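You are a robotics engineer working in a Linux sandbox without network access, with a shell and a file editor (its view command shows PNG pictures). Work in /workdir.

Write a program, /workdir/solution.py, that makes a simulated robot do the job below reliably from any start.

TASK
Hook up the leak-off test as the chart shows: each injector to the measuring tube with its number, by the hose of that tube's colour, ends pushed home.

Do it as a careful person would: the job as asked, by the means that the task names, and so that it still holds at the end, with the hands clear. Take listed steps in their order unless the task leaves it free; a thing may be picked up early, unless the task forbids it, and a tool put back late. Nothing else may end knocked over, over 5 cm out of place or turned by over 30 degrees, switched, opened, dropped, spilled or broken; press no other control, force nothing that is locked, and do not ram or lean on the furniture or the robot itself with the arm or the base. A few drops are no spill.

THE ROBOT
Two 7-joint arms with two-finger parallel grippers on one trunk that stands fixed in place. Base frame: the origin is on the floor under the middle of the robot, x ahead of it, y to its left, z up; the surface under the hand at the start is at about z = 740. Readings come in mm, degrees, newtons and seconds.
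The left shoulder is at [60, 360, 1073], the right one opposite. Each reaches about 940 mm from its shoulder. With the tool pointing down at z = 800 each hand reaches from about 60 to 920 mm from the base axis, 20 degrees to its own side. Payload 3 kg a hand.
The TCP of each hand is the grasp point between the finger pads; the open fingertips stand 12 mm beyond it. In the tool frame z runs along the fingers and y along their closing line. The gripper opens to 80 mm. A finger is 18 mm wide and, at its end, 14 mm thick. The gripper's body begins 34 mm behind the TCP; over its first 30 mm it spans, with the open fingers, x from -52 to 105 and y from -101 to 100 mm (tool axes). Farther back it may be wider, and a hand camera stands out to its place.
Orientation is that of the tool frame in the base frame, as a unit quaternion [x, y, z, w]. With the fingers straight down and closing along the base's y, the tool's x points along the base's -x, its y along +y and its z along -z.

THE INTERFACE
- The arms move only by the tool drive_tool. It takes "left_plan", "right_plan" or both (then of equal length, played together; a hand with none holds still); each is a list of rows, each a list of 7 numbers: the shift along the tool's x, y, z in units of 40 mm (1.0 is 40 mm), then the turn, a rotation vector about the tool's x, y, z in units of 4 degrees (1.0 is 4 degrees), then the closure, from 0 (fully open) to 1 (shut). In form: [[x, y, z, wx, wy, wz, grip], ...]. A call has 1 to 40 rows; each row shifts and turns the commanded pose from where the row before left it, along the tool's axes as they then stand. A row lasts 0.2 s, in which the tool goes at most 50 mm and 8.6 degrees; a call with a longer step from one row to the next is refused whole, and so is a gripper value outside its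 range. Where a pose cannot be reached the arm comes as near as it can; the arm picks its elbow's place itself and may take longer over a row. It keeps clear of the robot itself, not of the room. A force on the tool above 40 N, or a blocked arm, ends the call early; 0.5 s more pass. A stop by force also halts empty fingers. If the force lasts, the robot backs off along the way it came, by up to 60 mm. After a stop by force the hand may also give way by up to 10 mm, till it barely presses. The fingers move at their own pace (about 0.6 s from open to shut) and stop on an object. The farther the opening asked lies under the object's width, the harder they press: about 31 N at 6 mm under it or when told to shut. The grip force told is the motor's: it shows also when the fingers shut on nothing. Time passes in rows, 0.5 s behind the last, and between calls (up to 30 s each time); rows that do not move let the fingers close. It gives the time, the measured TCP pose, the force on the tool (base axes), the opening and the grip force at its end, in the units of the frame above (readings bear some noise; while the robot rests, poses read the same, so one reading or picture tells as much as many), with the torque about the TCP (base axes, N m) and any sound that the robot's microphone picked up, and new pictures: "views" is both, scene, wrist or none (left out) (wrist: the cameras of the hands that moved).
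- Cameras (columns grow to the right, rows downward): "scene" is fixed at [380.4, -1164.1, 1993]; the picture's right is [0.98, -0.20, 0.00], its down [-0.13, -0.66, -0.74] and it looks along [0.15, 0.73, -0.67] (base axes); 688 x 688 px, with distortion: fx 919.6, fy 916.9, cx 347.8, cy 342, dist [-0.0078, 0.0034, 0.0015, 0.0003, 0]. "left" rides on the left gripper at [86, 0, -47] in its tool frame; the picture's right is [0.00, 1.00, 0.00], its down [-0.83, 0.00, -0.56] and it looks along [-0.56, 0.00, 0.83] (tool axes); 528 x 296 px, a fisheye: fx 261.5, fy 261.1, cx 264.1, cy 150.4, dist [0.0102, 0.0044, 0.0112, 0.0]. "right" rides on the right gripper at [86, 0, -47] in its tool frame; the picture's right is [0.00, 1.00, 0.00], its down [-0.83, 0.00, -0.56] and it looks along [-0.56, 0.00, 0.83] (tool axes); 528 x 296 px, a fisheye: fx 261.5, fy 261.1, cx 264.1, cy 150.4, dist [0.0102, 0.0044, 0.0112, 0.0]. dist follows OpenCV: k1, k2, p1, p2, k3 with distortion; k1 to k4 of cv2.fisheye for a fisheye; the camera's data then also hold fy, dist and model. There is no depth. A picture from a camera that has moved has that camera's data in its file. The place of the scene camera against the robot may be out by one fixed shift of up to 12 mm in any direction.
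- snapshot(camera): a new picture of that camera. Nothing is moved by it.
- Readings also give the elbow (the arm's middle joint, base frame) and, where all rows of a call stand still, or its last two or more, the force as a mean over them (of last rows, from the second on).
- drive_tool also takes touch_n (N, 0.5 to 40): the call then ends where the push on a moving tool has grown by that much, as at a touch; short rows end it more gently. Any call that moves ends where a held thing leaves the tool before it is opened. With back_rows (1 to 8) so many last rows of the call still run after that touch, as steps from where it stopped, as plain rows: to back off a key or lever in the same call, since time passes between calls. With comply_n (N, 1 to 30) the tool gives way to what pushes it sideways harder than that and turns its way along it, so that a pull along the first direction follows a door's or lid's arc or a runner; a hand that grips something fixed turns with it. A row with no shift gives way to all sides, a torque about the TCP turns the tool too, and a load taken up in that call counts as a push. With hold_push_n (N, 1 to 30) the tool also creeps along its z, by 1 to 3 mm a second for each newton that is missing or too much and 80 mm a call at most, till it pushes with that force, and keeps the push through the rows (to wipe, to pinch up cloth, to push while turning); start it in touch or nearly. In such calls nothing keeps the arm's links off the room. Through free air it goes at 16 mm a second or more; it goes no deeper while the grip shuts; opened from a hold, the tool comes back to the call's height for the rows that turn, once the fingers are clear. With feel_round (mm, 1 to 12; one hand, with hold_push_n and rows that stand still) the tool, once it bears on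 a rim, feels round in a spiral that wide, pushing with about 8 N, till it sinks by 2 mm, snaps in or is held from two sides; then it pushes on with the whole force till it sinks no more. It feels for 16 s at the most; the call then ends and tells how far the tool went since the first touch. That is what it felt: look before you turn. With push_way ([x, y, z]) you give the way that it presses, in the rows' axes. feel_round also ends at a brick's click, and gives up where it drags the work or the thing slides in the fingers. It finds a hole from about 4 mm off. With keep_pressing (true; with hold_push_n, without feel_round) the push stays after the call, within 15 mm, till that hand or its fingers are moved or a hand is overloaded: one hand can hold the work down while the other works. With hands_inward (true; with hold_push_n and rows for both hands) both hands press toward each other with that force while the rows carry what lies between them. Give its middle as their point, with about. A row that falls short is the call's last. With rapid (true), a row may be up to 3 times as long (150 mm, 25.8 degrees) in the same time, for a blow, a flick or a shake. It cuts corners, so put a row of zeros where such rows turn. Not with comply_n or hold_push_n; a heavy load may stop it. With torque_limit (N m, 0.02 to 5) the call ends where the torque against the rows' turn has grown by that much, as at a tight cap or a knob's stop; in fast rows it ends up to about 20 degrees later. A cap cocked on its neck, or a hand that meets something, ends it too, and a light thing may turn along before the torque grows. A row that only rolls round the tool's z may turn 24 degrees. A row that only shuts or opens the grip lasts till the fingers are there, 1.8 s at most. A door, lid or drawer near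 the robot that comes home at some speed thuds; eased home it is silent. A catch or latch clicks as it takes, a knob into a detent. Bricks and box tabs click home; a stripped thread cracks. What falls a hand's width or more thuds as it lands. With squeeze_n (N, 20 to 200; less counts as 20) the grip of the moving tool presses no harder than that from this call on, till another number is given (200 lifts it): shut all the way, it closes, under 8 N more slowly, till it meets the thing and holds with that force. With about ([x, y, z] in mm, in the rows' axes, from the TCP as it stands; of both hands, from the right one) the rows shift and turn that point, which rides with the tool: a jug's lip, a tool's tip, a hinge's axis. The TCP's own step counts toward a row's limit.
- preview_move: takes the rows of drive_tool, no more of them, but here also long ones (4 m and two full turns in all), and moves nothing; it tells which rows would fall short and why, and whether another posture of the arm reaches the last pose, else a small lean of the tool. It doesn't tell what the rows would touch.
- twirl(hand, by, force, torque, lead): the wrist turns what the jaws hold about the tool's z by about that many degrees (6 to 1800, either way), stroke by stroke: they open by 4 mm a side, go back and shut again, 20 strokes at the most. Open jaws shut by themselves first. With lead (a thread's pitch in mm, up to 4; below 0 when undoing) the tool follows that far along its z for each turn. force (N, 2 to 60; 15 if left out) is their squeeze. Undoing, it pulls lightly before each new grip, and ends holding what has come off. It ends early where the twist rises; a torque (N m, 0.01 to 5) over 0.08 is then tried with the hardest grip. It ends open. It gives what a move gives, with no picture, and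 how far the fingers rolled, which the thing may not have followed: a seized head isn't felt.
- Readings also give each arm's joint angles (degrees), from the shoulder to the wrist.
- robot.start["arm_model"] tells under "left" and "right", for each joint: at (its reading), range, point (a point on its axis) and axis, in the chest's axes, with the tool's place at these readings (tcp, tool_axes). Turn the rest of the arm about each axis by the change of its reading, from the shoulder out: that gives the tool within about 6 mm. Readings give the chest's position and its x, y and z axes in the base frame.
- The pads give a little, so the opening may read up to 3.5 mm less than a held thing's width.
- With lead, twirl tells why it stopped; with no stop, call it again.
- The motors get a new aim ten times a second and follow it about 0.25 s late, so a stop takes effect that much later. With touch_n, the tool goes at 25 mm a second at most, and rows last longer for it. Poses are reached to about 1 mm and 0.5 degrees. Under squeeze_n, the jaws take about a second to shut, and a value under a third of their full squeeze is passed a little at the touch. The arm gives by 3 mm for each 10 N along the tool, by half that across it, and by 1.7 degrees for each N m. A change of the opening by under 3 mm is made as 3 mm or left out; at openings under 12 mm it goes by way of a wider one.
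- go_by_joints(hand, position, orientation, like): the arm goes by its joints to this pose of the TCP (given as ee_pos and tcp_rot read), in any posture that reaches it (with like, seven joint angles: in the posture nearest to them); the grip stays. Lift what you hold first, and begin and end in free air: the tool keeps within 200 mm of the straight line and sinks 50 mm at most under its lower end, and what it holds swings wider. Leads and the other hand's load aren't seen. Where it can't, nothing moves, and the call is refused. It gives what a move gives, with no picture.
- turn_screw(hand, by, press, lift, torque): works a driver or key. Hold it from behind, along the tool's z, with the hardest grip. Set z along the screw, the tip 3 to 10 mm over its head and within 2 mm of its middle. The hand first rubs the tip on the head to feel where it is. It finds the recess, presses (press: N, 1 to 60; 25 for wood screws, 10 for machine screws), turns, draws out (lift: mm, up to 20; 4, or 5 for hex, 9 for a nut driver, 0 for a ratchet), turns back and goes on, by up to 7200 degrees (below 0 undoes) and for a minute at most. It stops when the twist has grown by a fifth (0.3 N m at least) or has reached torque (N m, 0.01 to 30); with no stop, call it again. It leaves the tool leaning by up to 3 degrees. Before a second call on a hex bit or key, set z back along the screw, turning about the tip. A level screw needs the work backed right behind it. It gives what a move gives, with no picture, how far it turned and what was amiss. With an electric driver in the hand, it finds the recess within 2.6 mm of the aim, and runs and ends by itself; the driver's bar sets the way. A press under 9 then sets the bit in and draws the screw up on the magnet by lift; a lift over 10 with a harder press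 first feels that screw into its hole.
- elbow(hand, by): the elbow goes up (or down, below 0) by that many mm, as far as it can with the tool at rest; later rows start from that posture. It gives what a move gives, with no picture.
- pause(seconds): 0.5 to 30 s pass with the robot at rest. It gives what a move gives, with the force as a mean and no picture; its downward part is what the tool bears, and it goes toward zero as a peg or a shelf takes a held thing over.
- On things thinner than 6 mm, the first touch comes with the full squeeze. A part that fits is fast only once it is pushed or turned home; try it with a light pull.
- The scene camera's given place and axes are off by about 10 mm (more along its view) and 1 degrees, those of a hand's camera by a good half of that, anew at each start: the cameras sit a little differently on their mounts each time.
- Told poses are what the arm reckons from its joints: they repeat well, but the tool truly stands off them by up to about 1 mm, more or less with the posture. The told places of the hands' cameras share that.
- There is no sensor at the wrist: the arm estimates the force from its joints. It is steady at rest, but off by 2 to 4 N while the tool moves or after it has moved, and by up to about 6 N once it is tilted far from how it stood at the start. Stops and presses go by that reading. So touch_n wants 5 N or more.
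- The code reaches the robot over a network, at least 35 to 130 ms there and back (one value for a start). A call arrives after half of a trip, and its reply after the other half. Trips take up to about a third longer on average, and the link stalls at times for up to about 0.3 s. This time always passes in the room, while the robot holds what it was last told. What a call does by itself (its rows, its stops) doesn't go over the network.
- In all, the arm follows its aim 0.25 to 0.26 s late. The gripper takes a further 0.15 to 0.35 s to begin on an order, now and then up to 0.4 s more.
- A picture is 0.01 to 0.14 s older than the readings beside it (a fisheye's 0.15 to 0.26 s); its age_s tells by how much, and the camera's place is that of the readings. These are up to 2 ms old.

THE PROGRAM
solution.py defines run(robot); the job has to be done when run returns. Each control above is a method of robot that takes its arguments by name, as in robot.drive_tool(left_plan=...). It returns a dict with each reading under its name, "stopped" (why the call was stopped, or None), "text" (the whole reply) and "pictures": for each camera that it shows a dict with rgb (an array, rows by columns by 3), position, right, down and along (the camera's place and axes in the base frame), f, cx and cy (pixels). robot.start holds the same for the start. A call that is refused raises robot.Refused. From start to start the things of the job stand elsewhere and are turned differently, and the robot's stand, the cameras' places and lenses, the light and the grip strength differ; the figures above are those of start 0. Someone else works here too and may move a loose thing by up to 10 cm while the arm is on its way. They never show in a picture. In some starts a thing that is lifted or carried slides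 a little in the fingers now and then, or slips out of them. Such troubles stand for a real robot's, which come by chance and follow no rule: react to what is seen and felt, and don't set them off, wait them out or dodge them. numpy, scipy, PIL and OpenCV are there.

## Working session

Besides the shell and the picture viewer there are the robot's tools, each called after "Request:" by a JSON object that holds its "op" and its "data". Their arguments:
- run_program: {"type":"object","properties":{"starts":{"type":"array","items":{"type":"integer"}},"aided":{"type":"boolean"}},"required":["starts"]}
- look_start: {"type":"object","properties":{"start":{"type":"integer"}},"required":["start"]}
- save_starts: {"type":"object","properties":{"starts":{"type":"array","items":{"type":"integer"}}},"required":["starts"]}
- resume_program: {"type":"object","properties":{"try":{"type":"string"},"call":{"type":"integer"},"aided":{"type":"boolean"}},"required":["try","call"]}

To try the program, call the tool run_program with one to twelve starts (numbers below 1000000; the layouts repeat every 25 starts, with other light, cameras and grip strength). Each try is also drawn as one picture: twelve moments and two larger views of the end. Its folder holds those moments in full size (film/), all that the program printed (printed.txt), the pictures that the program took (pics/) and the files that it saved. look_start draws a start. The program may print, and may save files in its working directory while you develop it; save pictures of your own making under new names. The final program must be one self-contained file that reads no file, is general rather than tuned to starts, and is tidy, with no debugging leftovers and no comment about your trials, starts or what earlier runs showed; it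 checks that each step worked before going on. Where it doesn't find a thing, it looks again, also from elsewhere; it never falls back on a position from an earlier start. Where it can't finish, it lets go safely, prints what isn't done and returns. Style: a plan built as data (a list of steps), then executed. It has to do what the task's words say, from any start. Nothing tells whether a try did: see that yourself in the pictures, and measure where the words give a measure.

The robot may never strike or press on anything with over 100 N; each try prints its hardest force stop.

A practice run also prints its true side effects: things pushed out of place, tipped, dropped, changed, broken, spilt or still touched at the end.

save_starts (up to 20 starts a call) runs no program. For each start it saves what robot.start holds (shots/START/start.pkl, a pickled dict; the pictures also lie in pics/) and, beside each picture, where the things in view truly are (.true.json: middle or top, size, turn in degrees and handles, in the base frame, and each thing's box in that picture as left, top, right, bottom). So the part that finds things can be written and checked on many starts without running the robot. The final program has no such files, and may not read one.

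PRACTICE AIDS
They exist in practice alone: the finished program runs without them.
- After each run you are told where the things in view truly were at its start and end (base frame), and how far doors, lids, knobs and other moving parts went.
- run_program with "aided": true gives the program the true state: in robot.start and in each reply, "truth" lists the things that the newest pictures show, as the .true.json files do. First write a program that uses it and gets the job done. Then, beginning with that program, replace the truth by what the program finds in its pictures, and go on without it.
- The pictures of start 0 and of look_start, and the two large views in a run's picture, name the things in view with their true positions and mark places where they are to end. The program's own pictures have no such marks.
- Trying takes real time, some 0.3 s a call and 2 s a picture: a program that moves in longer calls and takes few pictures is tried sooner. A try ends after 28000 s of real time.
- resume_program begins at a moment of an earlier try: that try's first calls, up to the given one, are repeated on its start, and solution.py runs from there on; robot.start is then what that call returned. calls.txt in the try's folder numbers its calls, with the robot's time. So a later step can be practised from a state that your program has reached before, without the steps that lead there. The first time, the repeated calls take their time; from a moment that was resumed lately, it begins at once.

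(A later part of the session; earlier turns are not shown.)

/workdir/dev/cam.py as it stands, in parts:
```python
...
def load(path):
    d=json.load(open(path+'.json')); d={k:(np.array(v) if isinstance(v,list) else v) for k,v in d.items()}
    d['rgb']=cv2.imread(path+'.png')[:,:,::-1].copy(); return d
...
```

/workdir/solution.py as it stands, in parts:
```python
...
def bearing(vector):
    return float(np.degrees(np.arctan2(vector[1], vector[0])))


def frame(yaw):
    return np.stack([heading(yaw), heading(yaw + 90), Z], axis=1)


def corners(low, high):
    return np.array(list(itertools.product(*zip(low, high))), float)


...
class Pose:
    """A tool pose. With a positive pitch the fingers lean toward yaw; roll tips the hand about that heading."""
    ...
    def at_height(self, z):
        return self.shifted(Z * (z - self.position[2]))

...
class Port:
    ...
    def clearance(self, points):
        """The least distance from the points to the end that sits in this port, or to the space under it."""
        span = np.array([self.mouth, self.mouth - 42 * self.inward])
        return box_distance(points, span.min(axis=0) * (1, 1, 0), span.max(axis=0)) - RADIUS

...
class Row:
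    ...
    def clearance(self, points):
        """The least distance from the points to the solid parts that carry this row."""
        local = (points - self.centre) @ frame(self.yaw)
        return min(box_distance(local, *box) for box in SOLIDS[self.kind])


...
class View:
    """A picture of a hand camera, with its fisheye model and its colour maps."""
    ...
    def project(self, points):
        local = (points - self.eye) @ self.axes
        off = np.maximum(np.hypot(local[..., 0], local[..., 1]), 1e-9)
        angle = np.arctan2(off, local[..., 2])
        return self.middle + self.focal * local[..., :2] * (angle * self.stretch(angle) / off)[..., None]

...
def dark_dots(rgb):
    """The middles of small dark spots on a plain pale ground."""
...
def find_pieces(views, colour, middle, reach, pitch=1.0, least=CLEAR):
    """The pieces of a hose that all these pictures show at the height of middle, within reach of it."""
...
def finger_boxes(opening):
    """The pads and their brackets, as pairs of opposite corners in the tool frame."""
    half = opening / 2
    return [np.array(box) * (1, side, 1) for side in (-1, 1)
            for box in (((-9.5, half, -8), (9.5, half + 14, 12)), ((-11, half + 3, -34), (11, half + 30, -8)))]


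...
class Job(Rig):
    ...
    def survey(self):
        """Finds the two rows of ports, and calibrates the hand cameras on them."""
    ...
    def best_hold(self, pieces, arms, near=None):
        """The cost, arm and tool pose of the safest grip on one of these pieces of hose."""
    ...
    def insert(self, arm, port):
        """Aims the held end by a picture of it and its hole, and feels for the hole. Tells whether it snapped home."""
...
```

Request:
{"op": "run_program", "data": {"starts": [1005,4000,4001,4002,4004,4005,4007,4009,4010,4011,4012]}}

```text
start 1005: the program ran to its end; ended at 707 s after 490 calls; force stops 0; side effects: none; picture: runs/033_start1005/film.png
truly, at the start (base frame, mm): red hose middle [626.0, -123.0, 743.0]; red hose end middle [646.0, 23.0, 747.0], turned 18.0 degrees; red hose end middle [695.0, 14.0, 747.0], turned 163.0 degrees; blue hose middle [747.0, 346.0, 743.0]; blue hose end middle [690.0, 219.0, 747.0], turned 119.0 degrees; blue hose end middle [716.0, 192.0, 747.0], turned 167.0 degrees; yellow hose middle [657.0, 243.0, 743.0]; yellow hose end middle [582.0, 111.0, 747.0], turned 9.0 degrees; yellow hose end middle [632.0, 95.0, 747.0], turned 158.0 degrees; green hose middle [750.0, -256.0, 743.0]; green hose end middle [672.0, -127.0, 747.0], turned -169.0 degrees; green hose end middle [718.0, -108.0, 747.0], turned 23.0 degrees
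truly, at the end (base frame, mm): red hose middle [739.0, 3.0, 822.0]; red hose end middle [800.0, 47.0, 880.0], turned 34.0 degrees; red hose end middle [780.0, -67.0, 875.0], turned 89.0 degrees; blue hose middle [737.0, 10.0, 828.0]; blue hose end middle [800.0, 112.0, 879.0], turned 20.0 degrees; blue hose end middle [780.0, -109.0, 875.0], turned 90.0 degrees; yellow hose middle [741.0, 13.0, 845.0]; yellow hose end middle [800.0, 177.0, 878.0], turned 33.0 degrees; yellow hose end middle [780.0, -151.0, 875.0], turned 89.0 degrees; green hose middle [752.0, 27.0, 880.0]; green hose end middle [780.0, -192.0, 875.0], turned -92.0 degrees; green hose end middle [800.0, 243.0, 879.0], turned -146.0 degrees

start 4000: the program ran to its end; ended at 846 s after 575 calls; force stops 0; side effects: none; picture: runs/033_start4000/film.png
truly, at the start (base frame, mm): red hose middle [492.0, -168.0, 743.0]; red hose end middle [493.0, -17.0, 747.0], turned 10.0 degrees; red hose end middle [543.0, -26.0, 747.0], turned 162.0 degrees; blue hose middle [663.0, 346.0, 743.0]; blue hose end middle [614.0, 203.0, 747.0], turned 8.0 degrees; blue hose end middle [663.0, 195.0, 747.0], turned 107.0 degrees; yellow hose middle [600.0, 170.0, 743.0]; yellow hose end middle [594.0, 43.0, 747.0], turned 18.0 degrees; yellow hose end middle [639.0, 22.0, 747.0], turned 151.0 degrees; green hose middle [692.0, -234.0, 743.0]; green hose end middle [637.0, -97.0, 747.0], turned -167.0 degrees; green hose end middle [684.0, -81.0, 747.0], turned 24.0 degrees
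truly, at the end (base frame, mm): red hose middle [692.0, -2.0, 824.0]; red hose end middle [750.0, 47.0, 879.0], turned 35.0 degrees; red hose end middle [731.0, -67.0, 875.0], turned -2.0 degrees; blue hose middle [688.0, 12.0, 831.0]; blue hose end middle [750.0, 112.0, 879.0], turned 16.0 degrees; blue hose end middle [730.0, -109.0, 876.0], turned 90.0 degrees; yellow hose middle [674.0, 35.0, 855.0]; yellow hose end middle [750.0, 177.0, 878.0], turned -69.0 degrees; yellow hose end middle [730.0, -151.0, 875.0], turned -97.0 degrees; green hose middle [712.0, 21.0, 905.0]; green hose end middle [751.0, 242.0, 879.0], turned -145.0 degrees; green hose end middle [729.0, -192.0, 876.0], turned -91.0 degrees
Setback: the dangling red end was missed
Setback: no dangling end of the red hose is seen
Setback: the dangling yellow end points the wrong way

start 4001: the program ran to its end; ended at 740 s after 492 calls; force stops 0; side effects: none; picture: runs/033_start4001/film.png
truly, at the start (base frame, mm): red hose middle [624.0, -216.0, 743.0]; red hose end middle [538.0, -92.0, 747.0], turned 51.0 degrees; red hose end middle [583.0, -70.0, 747.0], turned -165.0 degrees; blue hose middle [643.0, 143.0, 743.0]; blue hose end middle [624.0, -3.0, 747.0], turned 163.0 degrees; blue hose end middle [674.0, -8.0, 747.0], turned 146.0 degrees; yellow hose middle [467.0, 119.0, 741.0]; yellow hose end middle [525.0, -21.0, 747.0], turned -148.0 degrees; yellow hose end middle [567.0, 6.0, 747.0], turned -148.0 degrees; green hose middle [704.0, -281.0, 749.0]; green hose end middle [636.0, -153.0, 747.0], turned -156.0 degrees; green hose end middle [680.0, -130.0, 747.0], turned 50.0 degrees
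truly, at the end (base frame, mm): red hose middle [687.0, -108.0, 822.0]; red hose end middle [730.0, -167.0, 874.0], turned -91.0 degrees; red hose end middle [751.0, -53.0, 879.0], turned -145.0 degrees; blue hose middle [676.0, -81.0, 827.0]; blue hose end middle [750.0, 12.0, 878.0], turned -145.0 degrees; blue hose end middle [730.0, -209.0, 875.0], turned -90.0 degrees; yellow hose middle [685.0, -81.0, 842.0]; yellow hose end middle [730.0, -251.0, 874.0], turned -91.0 degrees; yellow hose end middle [750.0, 77.0, 880.0], turned -178.0 degrees; green hose middle [704.0, -73.0, 894.0]; green hose end middle [730.0, -292.0, 875.0], turned -92.0 degrees; green hose end middle [750.0, 143.0, 879.0], turned -149.0 degrees

start 4002: the program ran to its end; ended at 753 s after 514 calls; force stops 0; side effects: none; picture: runs/033_start4002/film.png
truly, at the start (base frame, mm): red hose middle [592.0, -174.0, 743.0]; red hose end middle [497.0, -57.0, 747.0], turned 55.0 degrees; red hose end middle [540.0, -32.0, 747.0], turned -162.0 degrees; blue hose middle [633.0, 342.0, 743.0]; blue hose end middle [619.0, 192.0, 747.0], turned 169.0 degrees; blue hose end middle [669.0, 196.0, 747.0], turned 110.0 degrees; yellow hose middle [545.0, 243.0, 743.0]; yellow hose end middle [484.0, 104.0, 747.0], turned 134.0 degrees; yellow hose end middle [533.0, 92.0, 747.0], turned 160.0 degrees; green hose middle [668.0, -104.0, 743.0]; green hose end middle [620.0, 37.0, 747.0], turned -176.0 degrees; green hose end middle [669.0, 47.0, 747.0], turned 18.0 degrees
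truly, at the end (base frame, mm): red hose middle [683.0, -7.0, 821.0]; red hose end middle [729.0, -67.0, 874.0], turned -92.0 degrees; red hose end middle [750.0, 47.0, 879.0], turned -145.0 degrees; blue hose middle [683.0, 15.0, 832.0]; blue hose end middle [750.0, 112.0, 879.0], turned 18.0 degrees; blue hose end middle [729.0, -109.0, 875.0], turned 89.0 degrees; yellow hose middle [690.0, 18.0, 848.0]; yellow hose end middle [750.0, 177.0, 879.0], turned 14.0 degrees; yellow hose end middle [729.0, -151.0, 876.0], turned 89.0 degrees; green hose middle [718.0, 24.0, 900.0]; green hose end middle [731.0, -193.0, 875.0], turned 89.0 degrees; green hose end middle [750.0, 242.0, 879.0], turned 35.0 degrees

start 4004: the program ran to its end; ended at 773 s after 519 calls; force stops 1, the hardest at 40 N; side effects: none; picture: runs/033_start4004/film.png
truly, at the start (base frame, mm): red hose middle [579.0, -143.0, 744.0]; red hose end middle [491.0, -20.0, 747.0], turned -156.0 degrees; red hose end middle [536.0, 0.0, 747.0], turned -154.0 degrees; blue hose middle [587.0, 204.0, 743.0]; blue hose end middle [606.0, 50.0, 747.0], turned -161.0 degrees; blue hose end middle [647.0, 78.0, 747.0], turned -163.0 degrees; yellow hose middle [510.0, 332.0, 743.0]; yellow hose end middle [507.0, 181.0, 747.0], turned 149.0 degrees; yellow hose end middle [556.0, 188.0, 747.0], turned -178.0 degrees; green hose middle [596.0, -199.0, 746.0]; green hose end middle [626.0, -52.0, 748.0], turned -82.0 degrees; green hose end middle [672.0, -68.0, 747.0], turned -111.0 degrees
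truly, at the end (base frame, mm): red hose middle [688.0, -5.0, 821.0]; red hose end middle [731.0, -67.0, 874.0], turned -91.0 degrees; red hose end middle [750.0, 47.0, 879.0], turned -148.0 degrees; blue hose middle [687.0, 11.0, 833.0]; blue hose end middle [750.0, 112.0, 879.0], turned -67.0 degrees; blue hose end middle [730.0, -109.0, 875.0], turned 89.0 degrees; yellow hose middle [687.0, 23.0, 846.0]; yellow hose end middle [730.0, -151.0, 875.0], turned -91.0 degrees; yellow hose end middle [750.0, 177.0, 879.0], turned -178.0 degrees; green hose middle [706.0, 22.0, 909.0]; green hose end middle [750.0, 243.0, 878.0], turned -146.0 degrees; green hose end middle [729.0, -192.0, 875.0], turned -92.0 degrees
Setback: the dangling blue end points the wrong way
Setback: the grip missed the green hose

start 4005: the program ran to its end; ended at 808 s after 546 calls; force stops 0; side effects: none; picture: runs/033_start4005/film.png
truly, at the start (base frame, mm): red hose middle [626.0, -123.0, 743.0]; red hose end middle [646.0, 23.0, 747.0], turned 18.0 degrees; red hose end middle [695.0, 14.0, 747.0], turned 163.0 degrees; blue hose middle [747.0, 346.0, 743.0]; blue hose end middle [690.0, 219.0, 747.0], turned 119.0 degrees; blue hose end middle [716.0, 192.0, 747.0], turned 167.0 degrees; yellow hose middle [657.0, 243.0, 743.0]; yellow hose end middle [582.0, 111.0, 747.0], turned 9.0 degrees; yellow hose end middle [632.0, 95.0, 747.0], turned 158.0 degrees; green hose middle [750.0, -256.0, 743.0]; green hose end middle [672.0, -127.0, 747.0], turned -169.0 degrees; green hose end middle [718.0, -108.0, 747.0], turned 23.0 degrees
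truly, at the end (base frame, mm): red hose middle [740.0, 4.0, 820.0]; red hose end middle [800.0, 47.0, 879.0], turned 35.0 degrees; red hose end middle [781.0, -67.0, 875.0], turned 88.0 degrees; blue hose middle [738.0, 11.0, 828.0]; blue hose end middle [800.0, 112.0, 878.0], turned 20.0 degrees; blue hose end middle [780.0, -109.0, 875.0], turned 89.0 degrees; yellow hose middle [740.0, 14.0, 842.0]; yellow hose end middle [800.0, 177.0, 879.0], turned 25.0 degrees; yellow hose end middle [781.0, -151.0, 875.0], turned 89.0 degrees; green hose middle [755.0, 27.0, 891.0]; green hose end middle [781.0, -193.0, 875.0], turned -92.0 degrees; green hose end middle [800.0, 243.0, 878.0], turned -145.0 degrees
Setback: the dangling green end was missed
Setback: the dangling green end was missed

start 4007: the program ran to its end; ended at 796 s after 519 calls; force stops 0; side effects: none; picture: runs/033_start4007/film.png
truly, at the start (base frame, mm): red hose middle [519.0, -170.0, 743.0]; red hose end middle [510.0, -20.0, 747.0], turned 19.0 degrees; red hose end middle [560.0, -25.0, 747.0], turned 163.0 degrees; blue hose middle [665.0, 323.0, 743.0]; blue hose end middle [613.0, 186.0, 747.0], turned 151.0 degrees; blue hose end middle [661.0, 170.0, 747.0], turned 133.0 degrees; yellow hose middle [545.0, 251.0, 743.0]; yellow hose end middle [526.0, 101.0, 747.0], turned 143.0 degrees; yellow hose end middle [576.0, 103.0, 747.0], turned 176.0 degrees; green hose middle [606.0, -217.0, 743.0]; green hose end middle [627.0, -68.0, 747.0], turned 153.0 degrees; green hose end middle [675.0, -83.0, 747.0], turned -9.0 degrees
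truly, at the end (base frame, mm): red hose middle [691.0, 3.0, 820.0]; red hose end middle [750.0, 48.0, 879.0], turned 35.0 degrees; red hose end middle [730.0, -67.0, 874.0], turned 87.0 degrees; blue hose middle [688.0, 15.0, 828.0]; blue hose end middle [750.0, 112.0, 878.0], turned 14.0 degrees; blue hose end middle [730.0, -109.0, 874.0], turned 89.0 degrees; yellow hose middle [691.0, 14.0, 840.0]; yellow hose end middle [750.0, 177.0, 879.0], turned 16.0 degrees; yellow hose end middle [730.0, -151.0, 875.0], turned 89.0 degrees; green hose middle [708.0, 29.0, 880.0]; green hose end middle [751.0, 242.0, 879.0], turned 36.0 degrees; green hose end middle [730.0, -192.0, 875.0], turned -93.0 degrees
Setback: the dangling green end was missed

start 4009: the program ran to its end; ended at 699 s after 484 calls; force stops 0; side effects: none; picture: runs/033_start4009/film.png
truly, at the start (base frame, mm): red hose middle [526.0, -57.0, 744.0]; red hose end middle [507.0, 95.0, 747.0], turned 0.0 degrees; red hose end middle [556.0, 88.0, 747.0], turned -4.0 degrees; blue hose middle [625.0, 406.0, 743.0]; blue hose end middle [584.0, 261.0, 747.0], turned 161.0 degrees; blue hose end middle [633.0, 255.0, 747.0], turned 92.0 degrees; yellow hose middle [459.0, 315.0, 736.0]; yellow hose end middle [487.0, 166.0, 747.0], turned -157.0 degrees; yellow hose end middle [534.0, 185.0, 747.0], turned -157.0 degrees; green hose middle [594.0, -98.0, 744.0]; green hose end middle [615.0, 49.0, 747.0], turned 161.0 degrees; green hose end middle [665.0, 38.0, 747.0], turned 148.0 degrees
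truly, at the end (base frame, mm): red hose middle [685.0, 94.0, 822.0]; red hose end middle [731.0, 33.0, 875.0], turned -90.0 degrees; red hose end middle [750.0, 147.0, 879.0], turned -149.0 degrees; blue hose middle [684.0, 112.0, 828.0]; blue hose end middle [750.0, 212.0, 878.0], turned 11.0 degrees; blue hose end middle [731.0, -9.0, 875.0], turned 89.0 degrees; yellow hose middle [690.0, 118.0, 841.0]; yellow hose end middle [730.0, -51.0, 874.0], turned -91.0 degrees; yellow hose end middle [751.0, 277.0, 879.0], turned -179.0 degrees; green hose middle [708.0, 122.0, 908.0]; green hose end middle [750.0, 342.0, 878.0], turned -145.0 degrees; green hose end middle [730.0, -92.0, 875.0], turned -91.0 degrees

start 4010: the program ran to its end; ended at 730 s after 498 calls; force stops 0; side effects: none; picture: runs/033_start4010/film.png
truly, at the start (base frame, mm): red hose middle [466.0, -120.0, 740.0]; red hose end middle [495.0, 28.0, 747.0], turned -22.0 degrees; red hose end middle [541.0, 10.0, 747.0], turned -22.0 degrees; blue hose middle [610.0, 349.0, 746.0]; blue hose end middle [661.0, 209.0, 747.0], turned -107.0 degrees; blue hose end middle [678.0, 217.0, 748.0], turned -87.0 degrees; yellow hose middle [608.0, 222.0, 743.0]; yellow hose end middle [555.0, 83.0, 747.0], turned 159.0 degrees; yellow hose end middle [604.0, 69.0, 747.0], turned 162.0 degrees; green hose middle [564.0, -146.0, 743.0]; green hose end middle [607.0, -1.0, 747.0], turned 144.0 degrees; green hose end middle [651.0, -23.0, 747.0], turned -18.0 degrees; hose chart middle [926.0, -82.0, 873.0], turned -85.0 degrees
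truly, at the end (base frame, mm): red hose middle [689.0, -2.0, 821.0]; red hose end middle [750.0, 48.0, 880.0], turned 35.0 degrees; red hose end middle [731.0, -67.0, 874.0], turned 88.0 degrees; blue hose middle [688.0, 7.0, 828.0]; blue hose end middle [751.0, 112.0, 879.0], turned 21.0 degrees; blue hose end middle [729.0, -109.0, 876.0], turned 90.0 degrees; yellow hose middle [689.0, 14.0, 843.0]; yellow hose end middle [750.0, 178.0, 879.0], turned 15.0 degrees; yellow hose end middle [730.0, -151.0, 875.0], turned 89.0 degrees; green hose middle [710.0, 22.0, 906.0]; green hose end middle [750.0, 242.0, 878.0], turned -145.0 degrees; green hose end middle [731.0, -193.0, 875.0], turned -91.0 degrees

start 4011: the program ran to its end; ended at 850 s after 597 calls; force stops 0; side effects: none; picture: runs/033_start4011/film.png
truly, at the start (base frame, mm): red hose middle [639.0, -302.0, 743.0]; red hose end middle [548.0, -179.0, 747.0], turned 137.0 degrees; red hose end middle [593.0, -161.0, 747.0], turned 174.0 degrees; blue hose middle [713.0, 175.0, 743.0]; blue hose end middle [669.0, 39.0, 747.0], turned 10.0 degrees; blue hose end middle [715.0, 20.0, 747.0], turned 134.0 degrees; yellow hose middle [645.0, 47.0, 743.0]; yellow hose end middle [645.0, -79.0, 747.0], turned 9.0 degrees; yellow hose end middle [691.0, -99.0, 747.0], turned 152.0 degrees; green hose middle [703.0, -318.0, 745.0]; green hose end middle [691.0, -168.0, 747.0], turned 175.0 degrees; green hose end middle [741.0, -172.0, 747.0], turned 169.0 degrees
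truly, at the end (base frame, mm): red hose middle [738.0, -104.0, 823.0]; red hose end middle [780.0, -167.0, 874.0], turned -102.0 degrees; red hose end middle [801.0, -53.0, 879.0], turned -145.0 degrees; blue hose middle [736.0, -86.0, 833.0]; blue hose end middle [801.0, 12.0, 879.0], turned 17.0 degrees; blue hose end middle [781.0, -209.0, 875.0], turned 90.0 degrees; yellow hose middle [715.0, -58.0, 876.0]; yellow hose end middle [801.0, 77.0, 879.0], turned -170.0 degrees; yellow hose end middle [781.0, -251.0, 875.0], turned -93.0 degrees; green hose middle [760.0, -71.0, 882.0]; green hose end middle [801.0, 142.0, 879.0], turned 36.0 degrees; green hose end middle [779.0, -292.0, 875.0], turned 89.0 degrees
Setback: the dangling red end was missed
Setback: no dangling end of the red hose is seen
Setback: the dangling yellow end points the wrong way

start 4012: the program ran to its end; ended at 704 s after 492 calls; force stops 0; side effects: none; picture: runs/033_start4012/film.png
truly, at the start (base frame, mm): red hose middle [577.0, -210.0, 743.0]; red hose end middle [500.0, -80.0, 747.0], turned 41.0 degrees; red hose end middle [547.0, -62.0, 747.0], turned -167.0 degrees; blue hose middle [593.0, 379.0, 743.0]; blue hose end middle [571.0, 230.0, 747.0], turned 151.0 degrees; blue hose end middle [622.0, 231.0, 747.0], turned 114.0 degrees; yellow hose middle [574.0, 217.0, 744.0]; yellow hose end middle [533.0, 72.0, 747.0], turned -12.0 degrees; yellow hose end middle [577.0, 67.0, 747.0], turned -1.0 degrees; green hose middle [700.0, -279.0, 745.0]; green hose end middle [657.0, -156.0, 747.0], turned 35.0 degrees; green hose end middle [700.0, -127.0, 747.0], turned -153.0 degrees
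truly, at the end (base frame, mm): red hose middle [689.0, -5.0, 822.0]; red hose end middle [730.0, -67.0, 874.0], turned -91.0 degrees; red hose end middle [750.0, 47.0, 878.0], turned -144.0 degrees; blue hose middle [688.0, 5.0, 827.0]; blue hose end middle [750.0, 112.0, 879.0], turned 22.0 degrees; blue hose end middle [730.0, -109.0, 876.0], turned 90.0 degrees; yellow hose middle [691.0, 18.0, 844.0]; yellow hose end middle [750.0, 177.0, 878.0], turned 12.0 degrees; yellow hose end middle [731.0, -151.0, 875.0], turned 89.0 degrees; green hose middle [705.0, 25.0, 874.0]; green hose end middle [750.0, 242.0, 878.0], turned -137.0 degrees; green hose end middle [730.0, -192.0, 876.0], turned -91.0 degrees
```

```bash
cd /workdir && cmp solution.py runs/033_start4000/solution.py && echo same; grep -v -E '^[0-9]+ [0-9.]+ s [a-z_]+$' runs/033_start4004/calls.txt | head; cat > dev/t53.py <<'P'
import glob,cv2,numpy as np,sys,json
d=sys.argv[1]; lo,hi=int(sys.argv[2]),int(sys.argv[3]); st=int(sys.argv[5]) if len(sys.argv)>5 else 1
num=lambda f:int(f.split('/')[-1].split('_')[0])
fs=[f for f in sorted(glob.glob(d+'/pics/*t.png'),key=num) if lo<=num(f)<=hi][::st]
ims=[]
for f in fs:
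    im=cv2.resize(cv2.imread(f),None,fx=.5,fy=.5,interpolation=cv2.INTER_AREA); cv2.putText(im,f.split('/')[-1][:5],(2,12),0,0.45,(255,255,255),1); ims.append(im)
while len(ims)%6: ims.append(ims[0]*0)
cv2.imwrite(sys.argv[4],np.vstack([np.hstack(ims[i:i+6]) for i in range(0,len(ims),6)])); print(len(fs))
P
python3 dev/t53.py runs/033_start4000 60 200 /tmp/d.png
python3 - <<'P'
import glob,json,numpy as np
num=lambda f:int(f.split('/')[-1].split('_')[0])
C=np.array([[0,1,0],[-.829,0,-.559],[-.559,0,.829]]).T
for d in sorted(glob.glob('/workdir/runs/033_*')):
    ex=[]
    for f in sorted(glob.glob(d+'/pics/*t.json'),key=num):
        p=json.load(open(f)); T=np.stack([p['right'],p['down'],p['along']],1)@C.T; pos=np.array(p['position'])-T@(86,0,-47)
        if abs(np.degrees(np.arccos(-T[2,2]))-15)<2 and pos[2]<950 and T[2,0]>0: ex.append(num(f))
    print(d[-4:],'bench grips examined:',len(ex)/3,ex[::3])
P
```

```text
same
44
1005 bench grips examined: 4.0 [49, 183, 300, 418]
4000 bench grips examined: 4.0 [47, 246, 367, 511]
4001 bench grips examined: 4.0 [47, 181, 302, 420]
4002 bench grips examined: 4.0 [47, 204, 321, 454]
4004 bench grips examined: 5.0 [50, 179, 322, 438, 457]
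4005 bench grips examined: 4.0 [47, 179, 303, 419]
4007 bench grips examined: 4.0 [47, 194, 313, 429]
4009 bench grips examined: 4.0 [47, 182, 303, 422]
4010 bench grips examined: 4.0 [47, 186, 315, 435]
4011 bench grips examined: 4.0 [45, 263, 400, 538]
4012 bench grips examined: 4.0 [49, 188, 310, 431]
```

View /tmp/d.png

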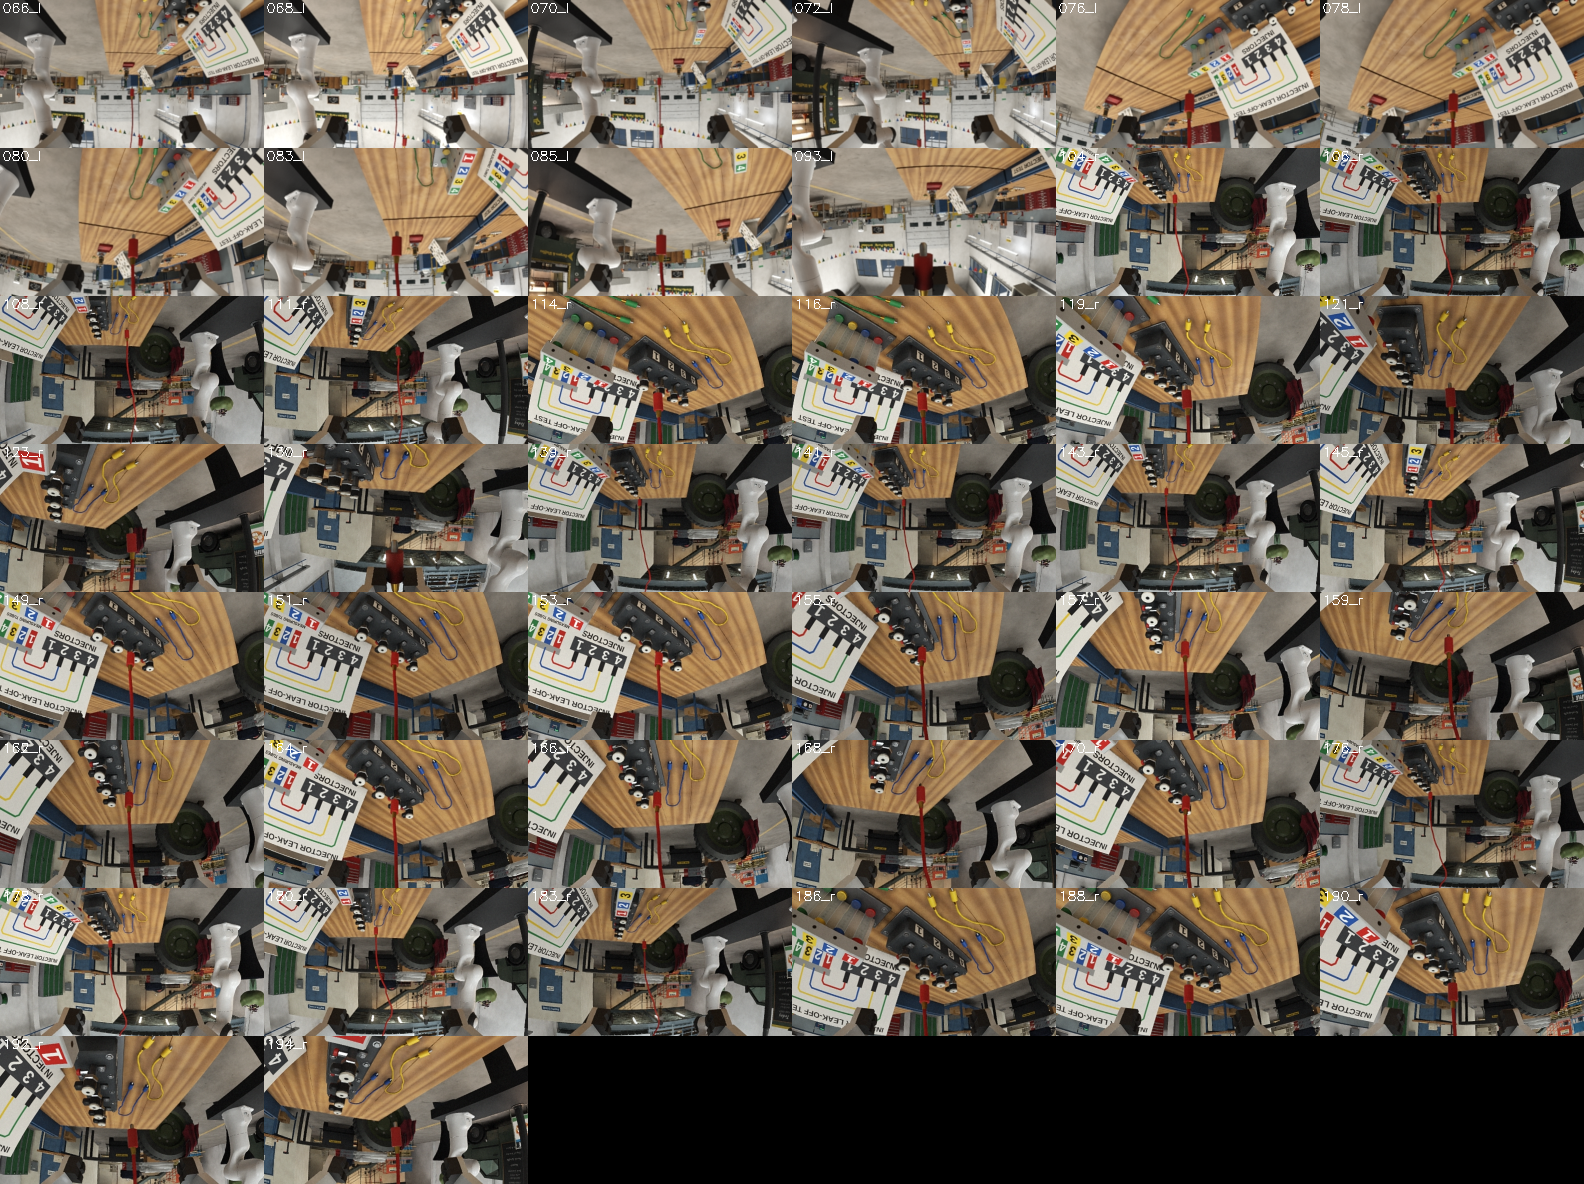

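```bash
cd /workdir && export OMP_NUM_THREADS=1 && cat > dev/t54.py <<'P'
import sys,glob,pickle,numpy as np,json,cv2
sys.path.insert(0,'/workdir')
import solution as S
from PIL import Image
d='runs/033_start4004'
num=lambda f:int(f.split('/')[-1].split('_')[0])
class Rb: start=pickle.load(open('/workdir/shots/0/start.pkl','rb'))
C=np.array([[0,1,0],[-.829,0,-.559],[-.559,0,.829]]).T
job=S.Job(Rb); job.sight_row=lambda *a:None
def get(lo,hi):
    out=[]
    for fn in sorted(glob.glob(d+'/pics/*t.json'),key=num):
        if lo<=num(fn)<=hi:
            p=json.load(open(fn)); h=fn.split('_')[-1][:-5]; arm=getattr(job,h)
            T=np.stack([p['right'],p['down'],p['along']],1)@C.T; pos=np.array(p['position'])-T@(86,0,-47)
            p['rgb']=np.array(Image.open(fn[:-5]+'.png').convert('RGB'))
            v=S.View(p,h,arm.mount,arm.gains,[pos+S.corners(*b)@T.T for b in S.finger_boxes(80)]); v.pos=pos; v.T=T; v.n=num(fn); out.append(v)
    return out
job.sightings=[(v,S.dark_dots(v.rgb)) for v in get(1,44)]; job.survey()
for (k,n),p in job.ports.items(): p.done=n<4
rows=[]
for lo in (438,457):
    vs=get(lo,lo+8)[:3]; yaw=S.bearing(vs[0].T[:,1])-90
    rough=S.Pose(vs[2].pos-S.frame(yaw)@(-25,0,90),yaw)
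    P=[q for h in (0,4,8) for q in S.find_pieces(vs,'green',rough.at_height(742.5+h).position,(90,90))]
    cost,_,pose=job.best_hold(P,[getattr(job,vs[0].hand)],rough.position); print([v.n for v in vs],vs[0].hand,round(cost),pose,job.clearance(pose,S.NARROW_HAND))
    ims=[]
    for v in vs:
        im=v.rgb[...,::-1].copy(); cv2.circle(im,tuple(v.project(pose.at_height(742.5).position).round().astype(int).tolist()),7,(255,0,255),2); ims.append(im)
    rows.append(np.hstack(ims))
cv2.imwrite('/tmp/e.png',np.vstack(rows))
P
python3 dev/t54.py; awk '$1>=400 && $1<=425' runs/033_start4004/calls.txt | tr '\n' ';'
```

```text
[438, 440, 443] right -47 Pose(position=array([ 509.72150995, -230.93837886,  752.6       ]), yaw=np.float64(52.5), pitch=0, roll=0.0) 123.31603223970167
[457, 459, 462] right -47 Pose(position=array([ 549.01146422, -263.61091486,  752.6       ]), yaw=np.float64(52.5), pitch=0, roll=0.0) 107.73347070822373
400 594.1 s drive_tool;401 597.1 s drive_tool;402 598.2 s drive_tool;403 599.0 s drive_tool;404 602.1 s drive_tool;405 605.3 s drive_tool;406 606.7 s drive_tool;407 606.8 s snapshot;408 607.0 s snapshot;409 612.0 s drive_tool;410 615.4 s drive_tool;411 615.5 s snapshot;412 617.1 s drive_tool;413 617.2 s snapshot;414 618.8 s drive_tool;415 618.9 s snapshot;416 621.5 s drive_tool;417 622.9 s drive_tool;418 623.8 s elbow;419 625.8 s drive_tool;420 628.6 s drive_tool;421 629.8 s drive_tool;422 637.6 s drive_tool;423 639.0 s drive_tool;424 642.0 s drive_tool;425 645.0 s drive_tool;
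```

View /tmp/e.png

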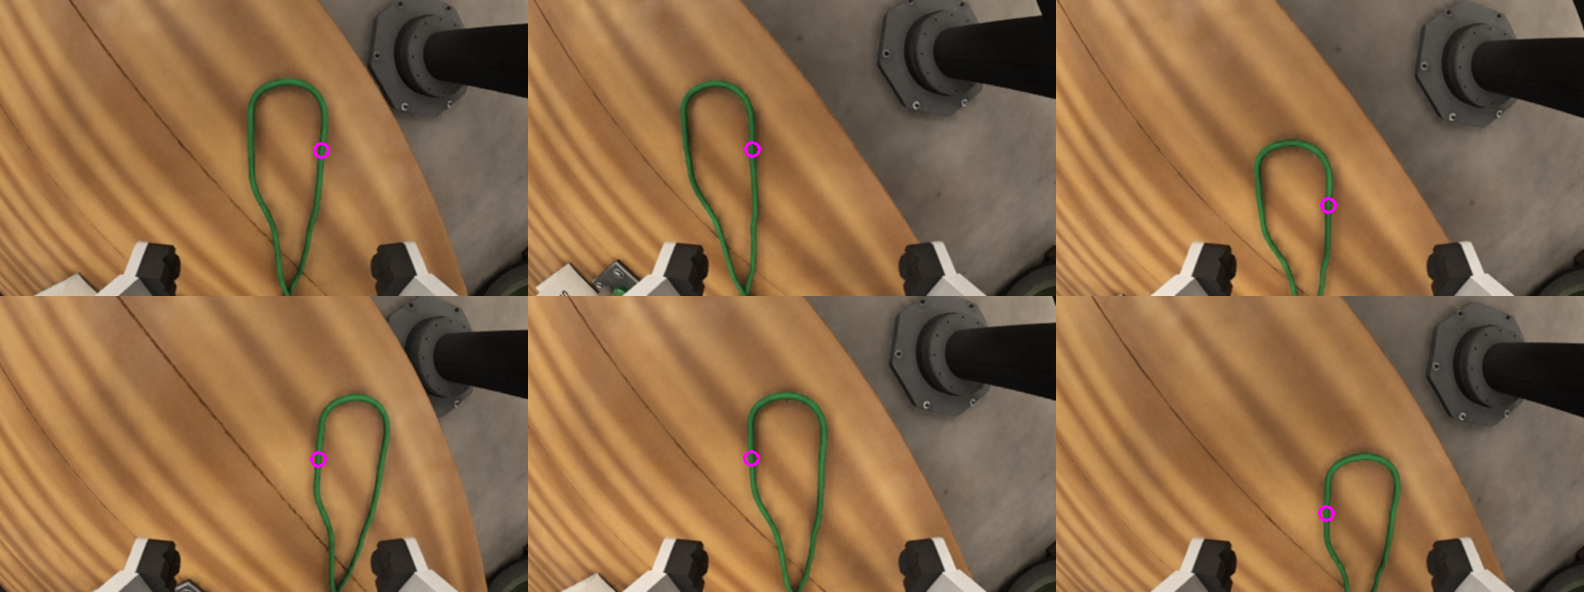

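```bash
cd /workdir && cp solution.py final_033.py && cat > solution.py <<'P'
def run(robot):
    print(robot.start['text'])
P
```

```text
(no output)
```

Request:
{"op": "resume_program", "data": {"try": "033_start4004", "call": 421}}

```text
start 4004: the program ran to its end; ended at 630 s after 0 calls; force stops 1, the hardest at 40 N; side effects: lo hose green is still touched; picture: runs/034_start4004/film.png
truly, at the start (base frame, mm): red hose middle [579.0, -143.0, 744.0]; red hose end middle [491.0, -20.0, 747.0], turned -156.0 degrees; red hose end middle [536.0, 0.0, 747.0], turned -154.0 degrees; blue hose middle [587.0, 204.0, 743.0]; blue hose end middle [606.0, 50.0, 747.0], turned -161.0 degrees; blue hose end middle [647.0, 78.0, 747.0], turned -163.0 degrees; yellow hose middle [510.0, 332.0, 743.0]; yellow hose end middle [507.0, 181.0, 747.0], turned 149.0 degrees; yellow hose end middle [556.0, 188.0, 747.0], turned -178.0 degrees; green hose middle [596.0, -199.0, 746.0]; green hose end middle [626.0, -52.0, 748.0], turned -82.0 degrees; green hose end middle [672.0, -68.0, 747.0], turned -111.0 degrees
truly, at the end (base frame, mm): red hose middle [688.0, -5.0, 821.0]; red hose end middle [731.0, -67.0, 874.0], turned -91.0 degrees; red hose end middle [750.0, 47.0, 879.0], turned -148.0 degrees; blue hose middle [687.0, 11.0, 833.0]; blue hose end middle [750.0, 112.0, 879.0], turned -67.0 degrees; blue hose end middle [730.0, -109.0, 875.0], turned 89.0 degrees; yellow hose middle [687.0, 23.0, 846.0]; yellow hose end middle [730.0, -151.0, 875.0], turned -91.0 degrees; yellow hose end middle [750.0, 178.0, 879.0], turned -178.0 degrees; green hose middle [568.0, -190.0, 744.0]; green hose end middle [645.0, -60.0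, 747.0], turned -39.0 degrees; green hose end middle [663.0, -83.0, 748.0], turned -174.0 degrees; hose chart middle [934.0, -68.0, 873.0], turned -96.0 degrees
time_s: 629.8
left_ee_pos: [689.4, 560.2, 1029.9]
left_tcp_rot: [0.382, 0.924, -0.002, 0.0]
left_force: [0.3, -0.2, 0.7]
left_mean force: [0.25, -0.22, 0.63]
left_torque: [0.11, 0.13, 0.17]
left_opening: 79.9
left_grasp_force: 0.0
left_joint angles: [-19.3, 21.6, 1.9, 95.2, -0.6, 63.3, -62.2]
left_elbow: [243.0, 421.0, 1337.0]
right_ee_pos: [548.6, -263.9, 753.2]
right_tcp_rot: [-0.443, 0.896, -0.001, 0.0]
right_force: [1.4, -0.5, -0.3]
right_mean force: [1.38, -0.44, -0.33]
right_torque: [0.02, 0.04, 0.05]
right_opening: 4.0
right_grasp_force: 30.2
right_joint angles: [-9.4, 31.2, 16.3, 133.7, -28.4, 18.1, -20.8]
right_elbow: [292.1, -375.1, 1302.0]
right joints allow a turn about the tool's z of: [200.0, -210.0]
chest position: [0.2, -0.1, 1073.0]
chest axes: [[1.0, 0.0, 0.0], [0.0, 1.0, 0.0], [0.0, 0.0, 1.0]]
stops so far: 1, the hardest at 40 N
```

```bash
cd /workdir && cp final_033.py solution.py && cmp solution.py runs/033_start4000/solution.py && echo restored
```

```text
restored
```

```bash
cd /workdir && awk '$1>=386 && $1<=405' runs/033_start4004/calls.txt | tr '\n' ';'; cat > solution.py <<'P'
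def run(robot):
    print('\n'.join(l for l in robot.start['text'].splitlines() if not l.startswith(('left', 'chest'))))
P
```

```text
386 573.4 s snapshot;387 573.5 s snapshot;388 575.7 s drive_tool;389 575.8 s snapshot;390 575.9 s snapshot;391 581.0 s drive_tool;392 584.4 s drive_tool;393 584.5 s snapshot;394 586.1 s drive_tool;395 586.2 s snapshot;396 587.8 s drive_tool;397 587.9 s snapshot;398 590.7 s drive_tool;399 592.1 s drive_tool;400 594.1 s drive_tool;401 597.1 s drive_tool;402 598.2 s drive_tool;403 599.0 s drive_tool;404 602.1 s drive_tool;405 605.3 s drive_tool;
```

Request:
{"op": "resume_program", "data": {"try": "033_start4004", "call": 402}}

```text
start 4004: the program ran to its end; ended at 598 s after 0 calls; force stops 1, the hardest at 40 N; side effects: none; picture: runs/035_start4004/film.png
truly, at the start (base frame, mm): red hose middle [579.0, -143.0, 744.0]; red hose end middle [491.0, -20.0, 747.0], turned -156.0 degrees; red hose end middle [536.0, 0.0, 747.0], turned -154.0 degrees; blue hose middle [587.0, 204.0, 743.0]; blue hose end middle [606.0, 50.0, 747.0], turned -161.0 degrees; blue hose end middle [647.0, 78.0, 747.0], turned -163.0 degrees; yellow hose middle [510.0, 332.0, 743.0]; yellow hose end middle [507.0, 181.0, 747.0], turned 149.0 degrees; yellow hose end middle [556.0, 188.0, 747.0], turned -178.0 degrees; green hose middle [596.0, -199.0, 746.0]; green hose end middle [626.0, -52.0, 748.0], turned -82.0 degrees; green hose end middle [672.0, -68.0, 747.0], turned -111.0 degrees
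truly, at the end (base frame, mm): red hose middle [688.0, -5.0, 821.0]; red hose end middle [731.0, -67.0, 874.0], turned -91.0 degrees; red hose end middle [750.0, 47.0, 879.0], turned -148.0 degrees; blue hose middle [687.0, 11.0, 833.0]; blue hose end middle [750.0, 112.0, 879.0], turned -67.0 degrees; blue hose end middle [730.0, -109.0, 875.0], turned 89.0 degrees; yellow hose middle [687.0, 23.0, 846.0]; yellow hose end middle [730.0, -151.0, 875.0], turned -91.0 degrees; yellow hose end middle [750.0, 178.0, 879.0], turned -178.0 degrees; green hose middle [568.0, -190.0, 744.0]; green hose end middle [645.0, -60.0, 747.0], turned -36.0 degrees; green hose end middle [663.0, -83.0, 748.0], turned -174.0 degrees; hose chart middle [934.0, -68.0, 873.0], turned -96.0 degrees
time_s: 598.2
right_ee_pos: [511.2, -228.6, 752.7]
right_tcp_rot: [-0.442, 0.897, 0.001, 0.0]
right_force: [1.8, 0.2, 0.3]
right_mean force: [1.87, -1.28, 3.74]
right_torque: [-0.16, 0.13, 0.01]
right_opening: 6.8
right_grasp_force: 0.1
right_joint angles: [0.0, 28.2, 12.1, 139.3, -23.3, 14.3, -19.2]
right_elbow: [280.1, -343.1, 1313.0]
right joints allow a turn about the tool's z of: [200.0, -220.0]
stops so far: 1, the hardest at 40 N
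stopped in row 1 (right hand): the force on the tool passed its limit at 40 N (the readings are from after the stop); the commanded pose is now the measured one
```

```bash
cd /workdir && cp final_033.py solution.py && cmp solution.py runs/033_start4000/solution.py && echo restored
```

```text
restored
```

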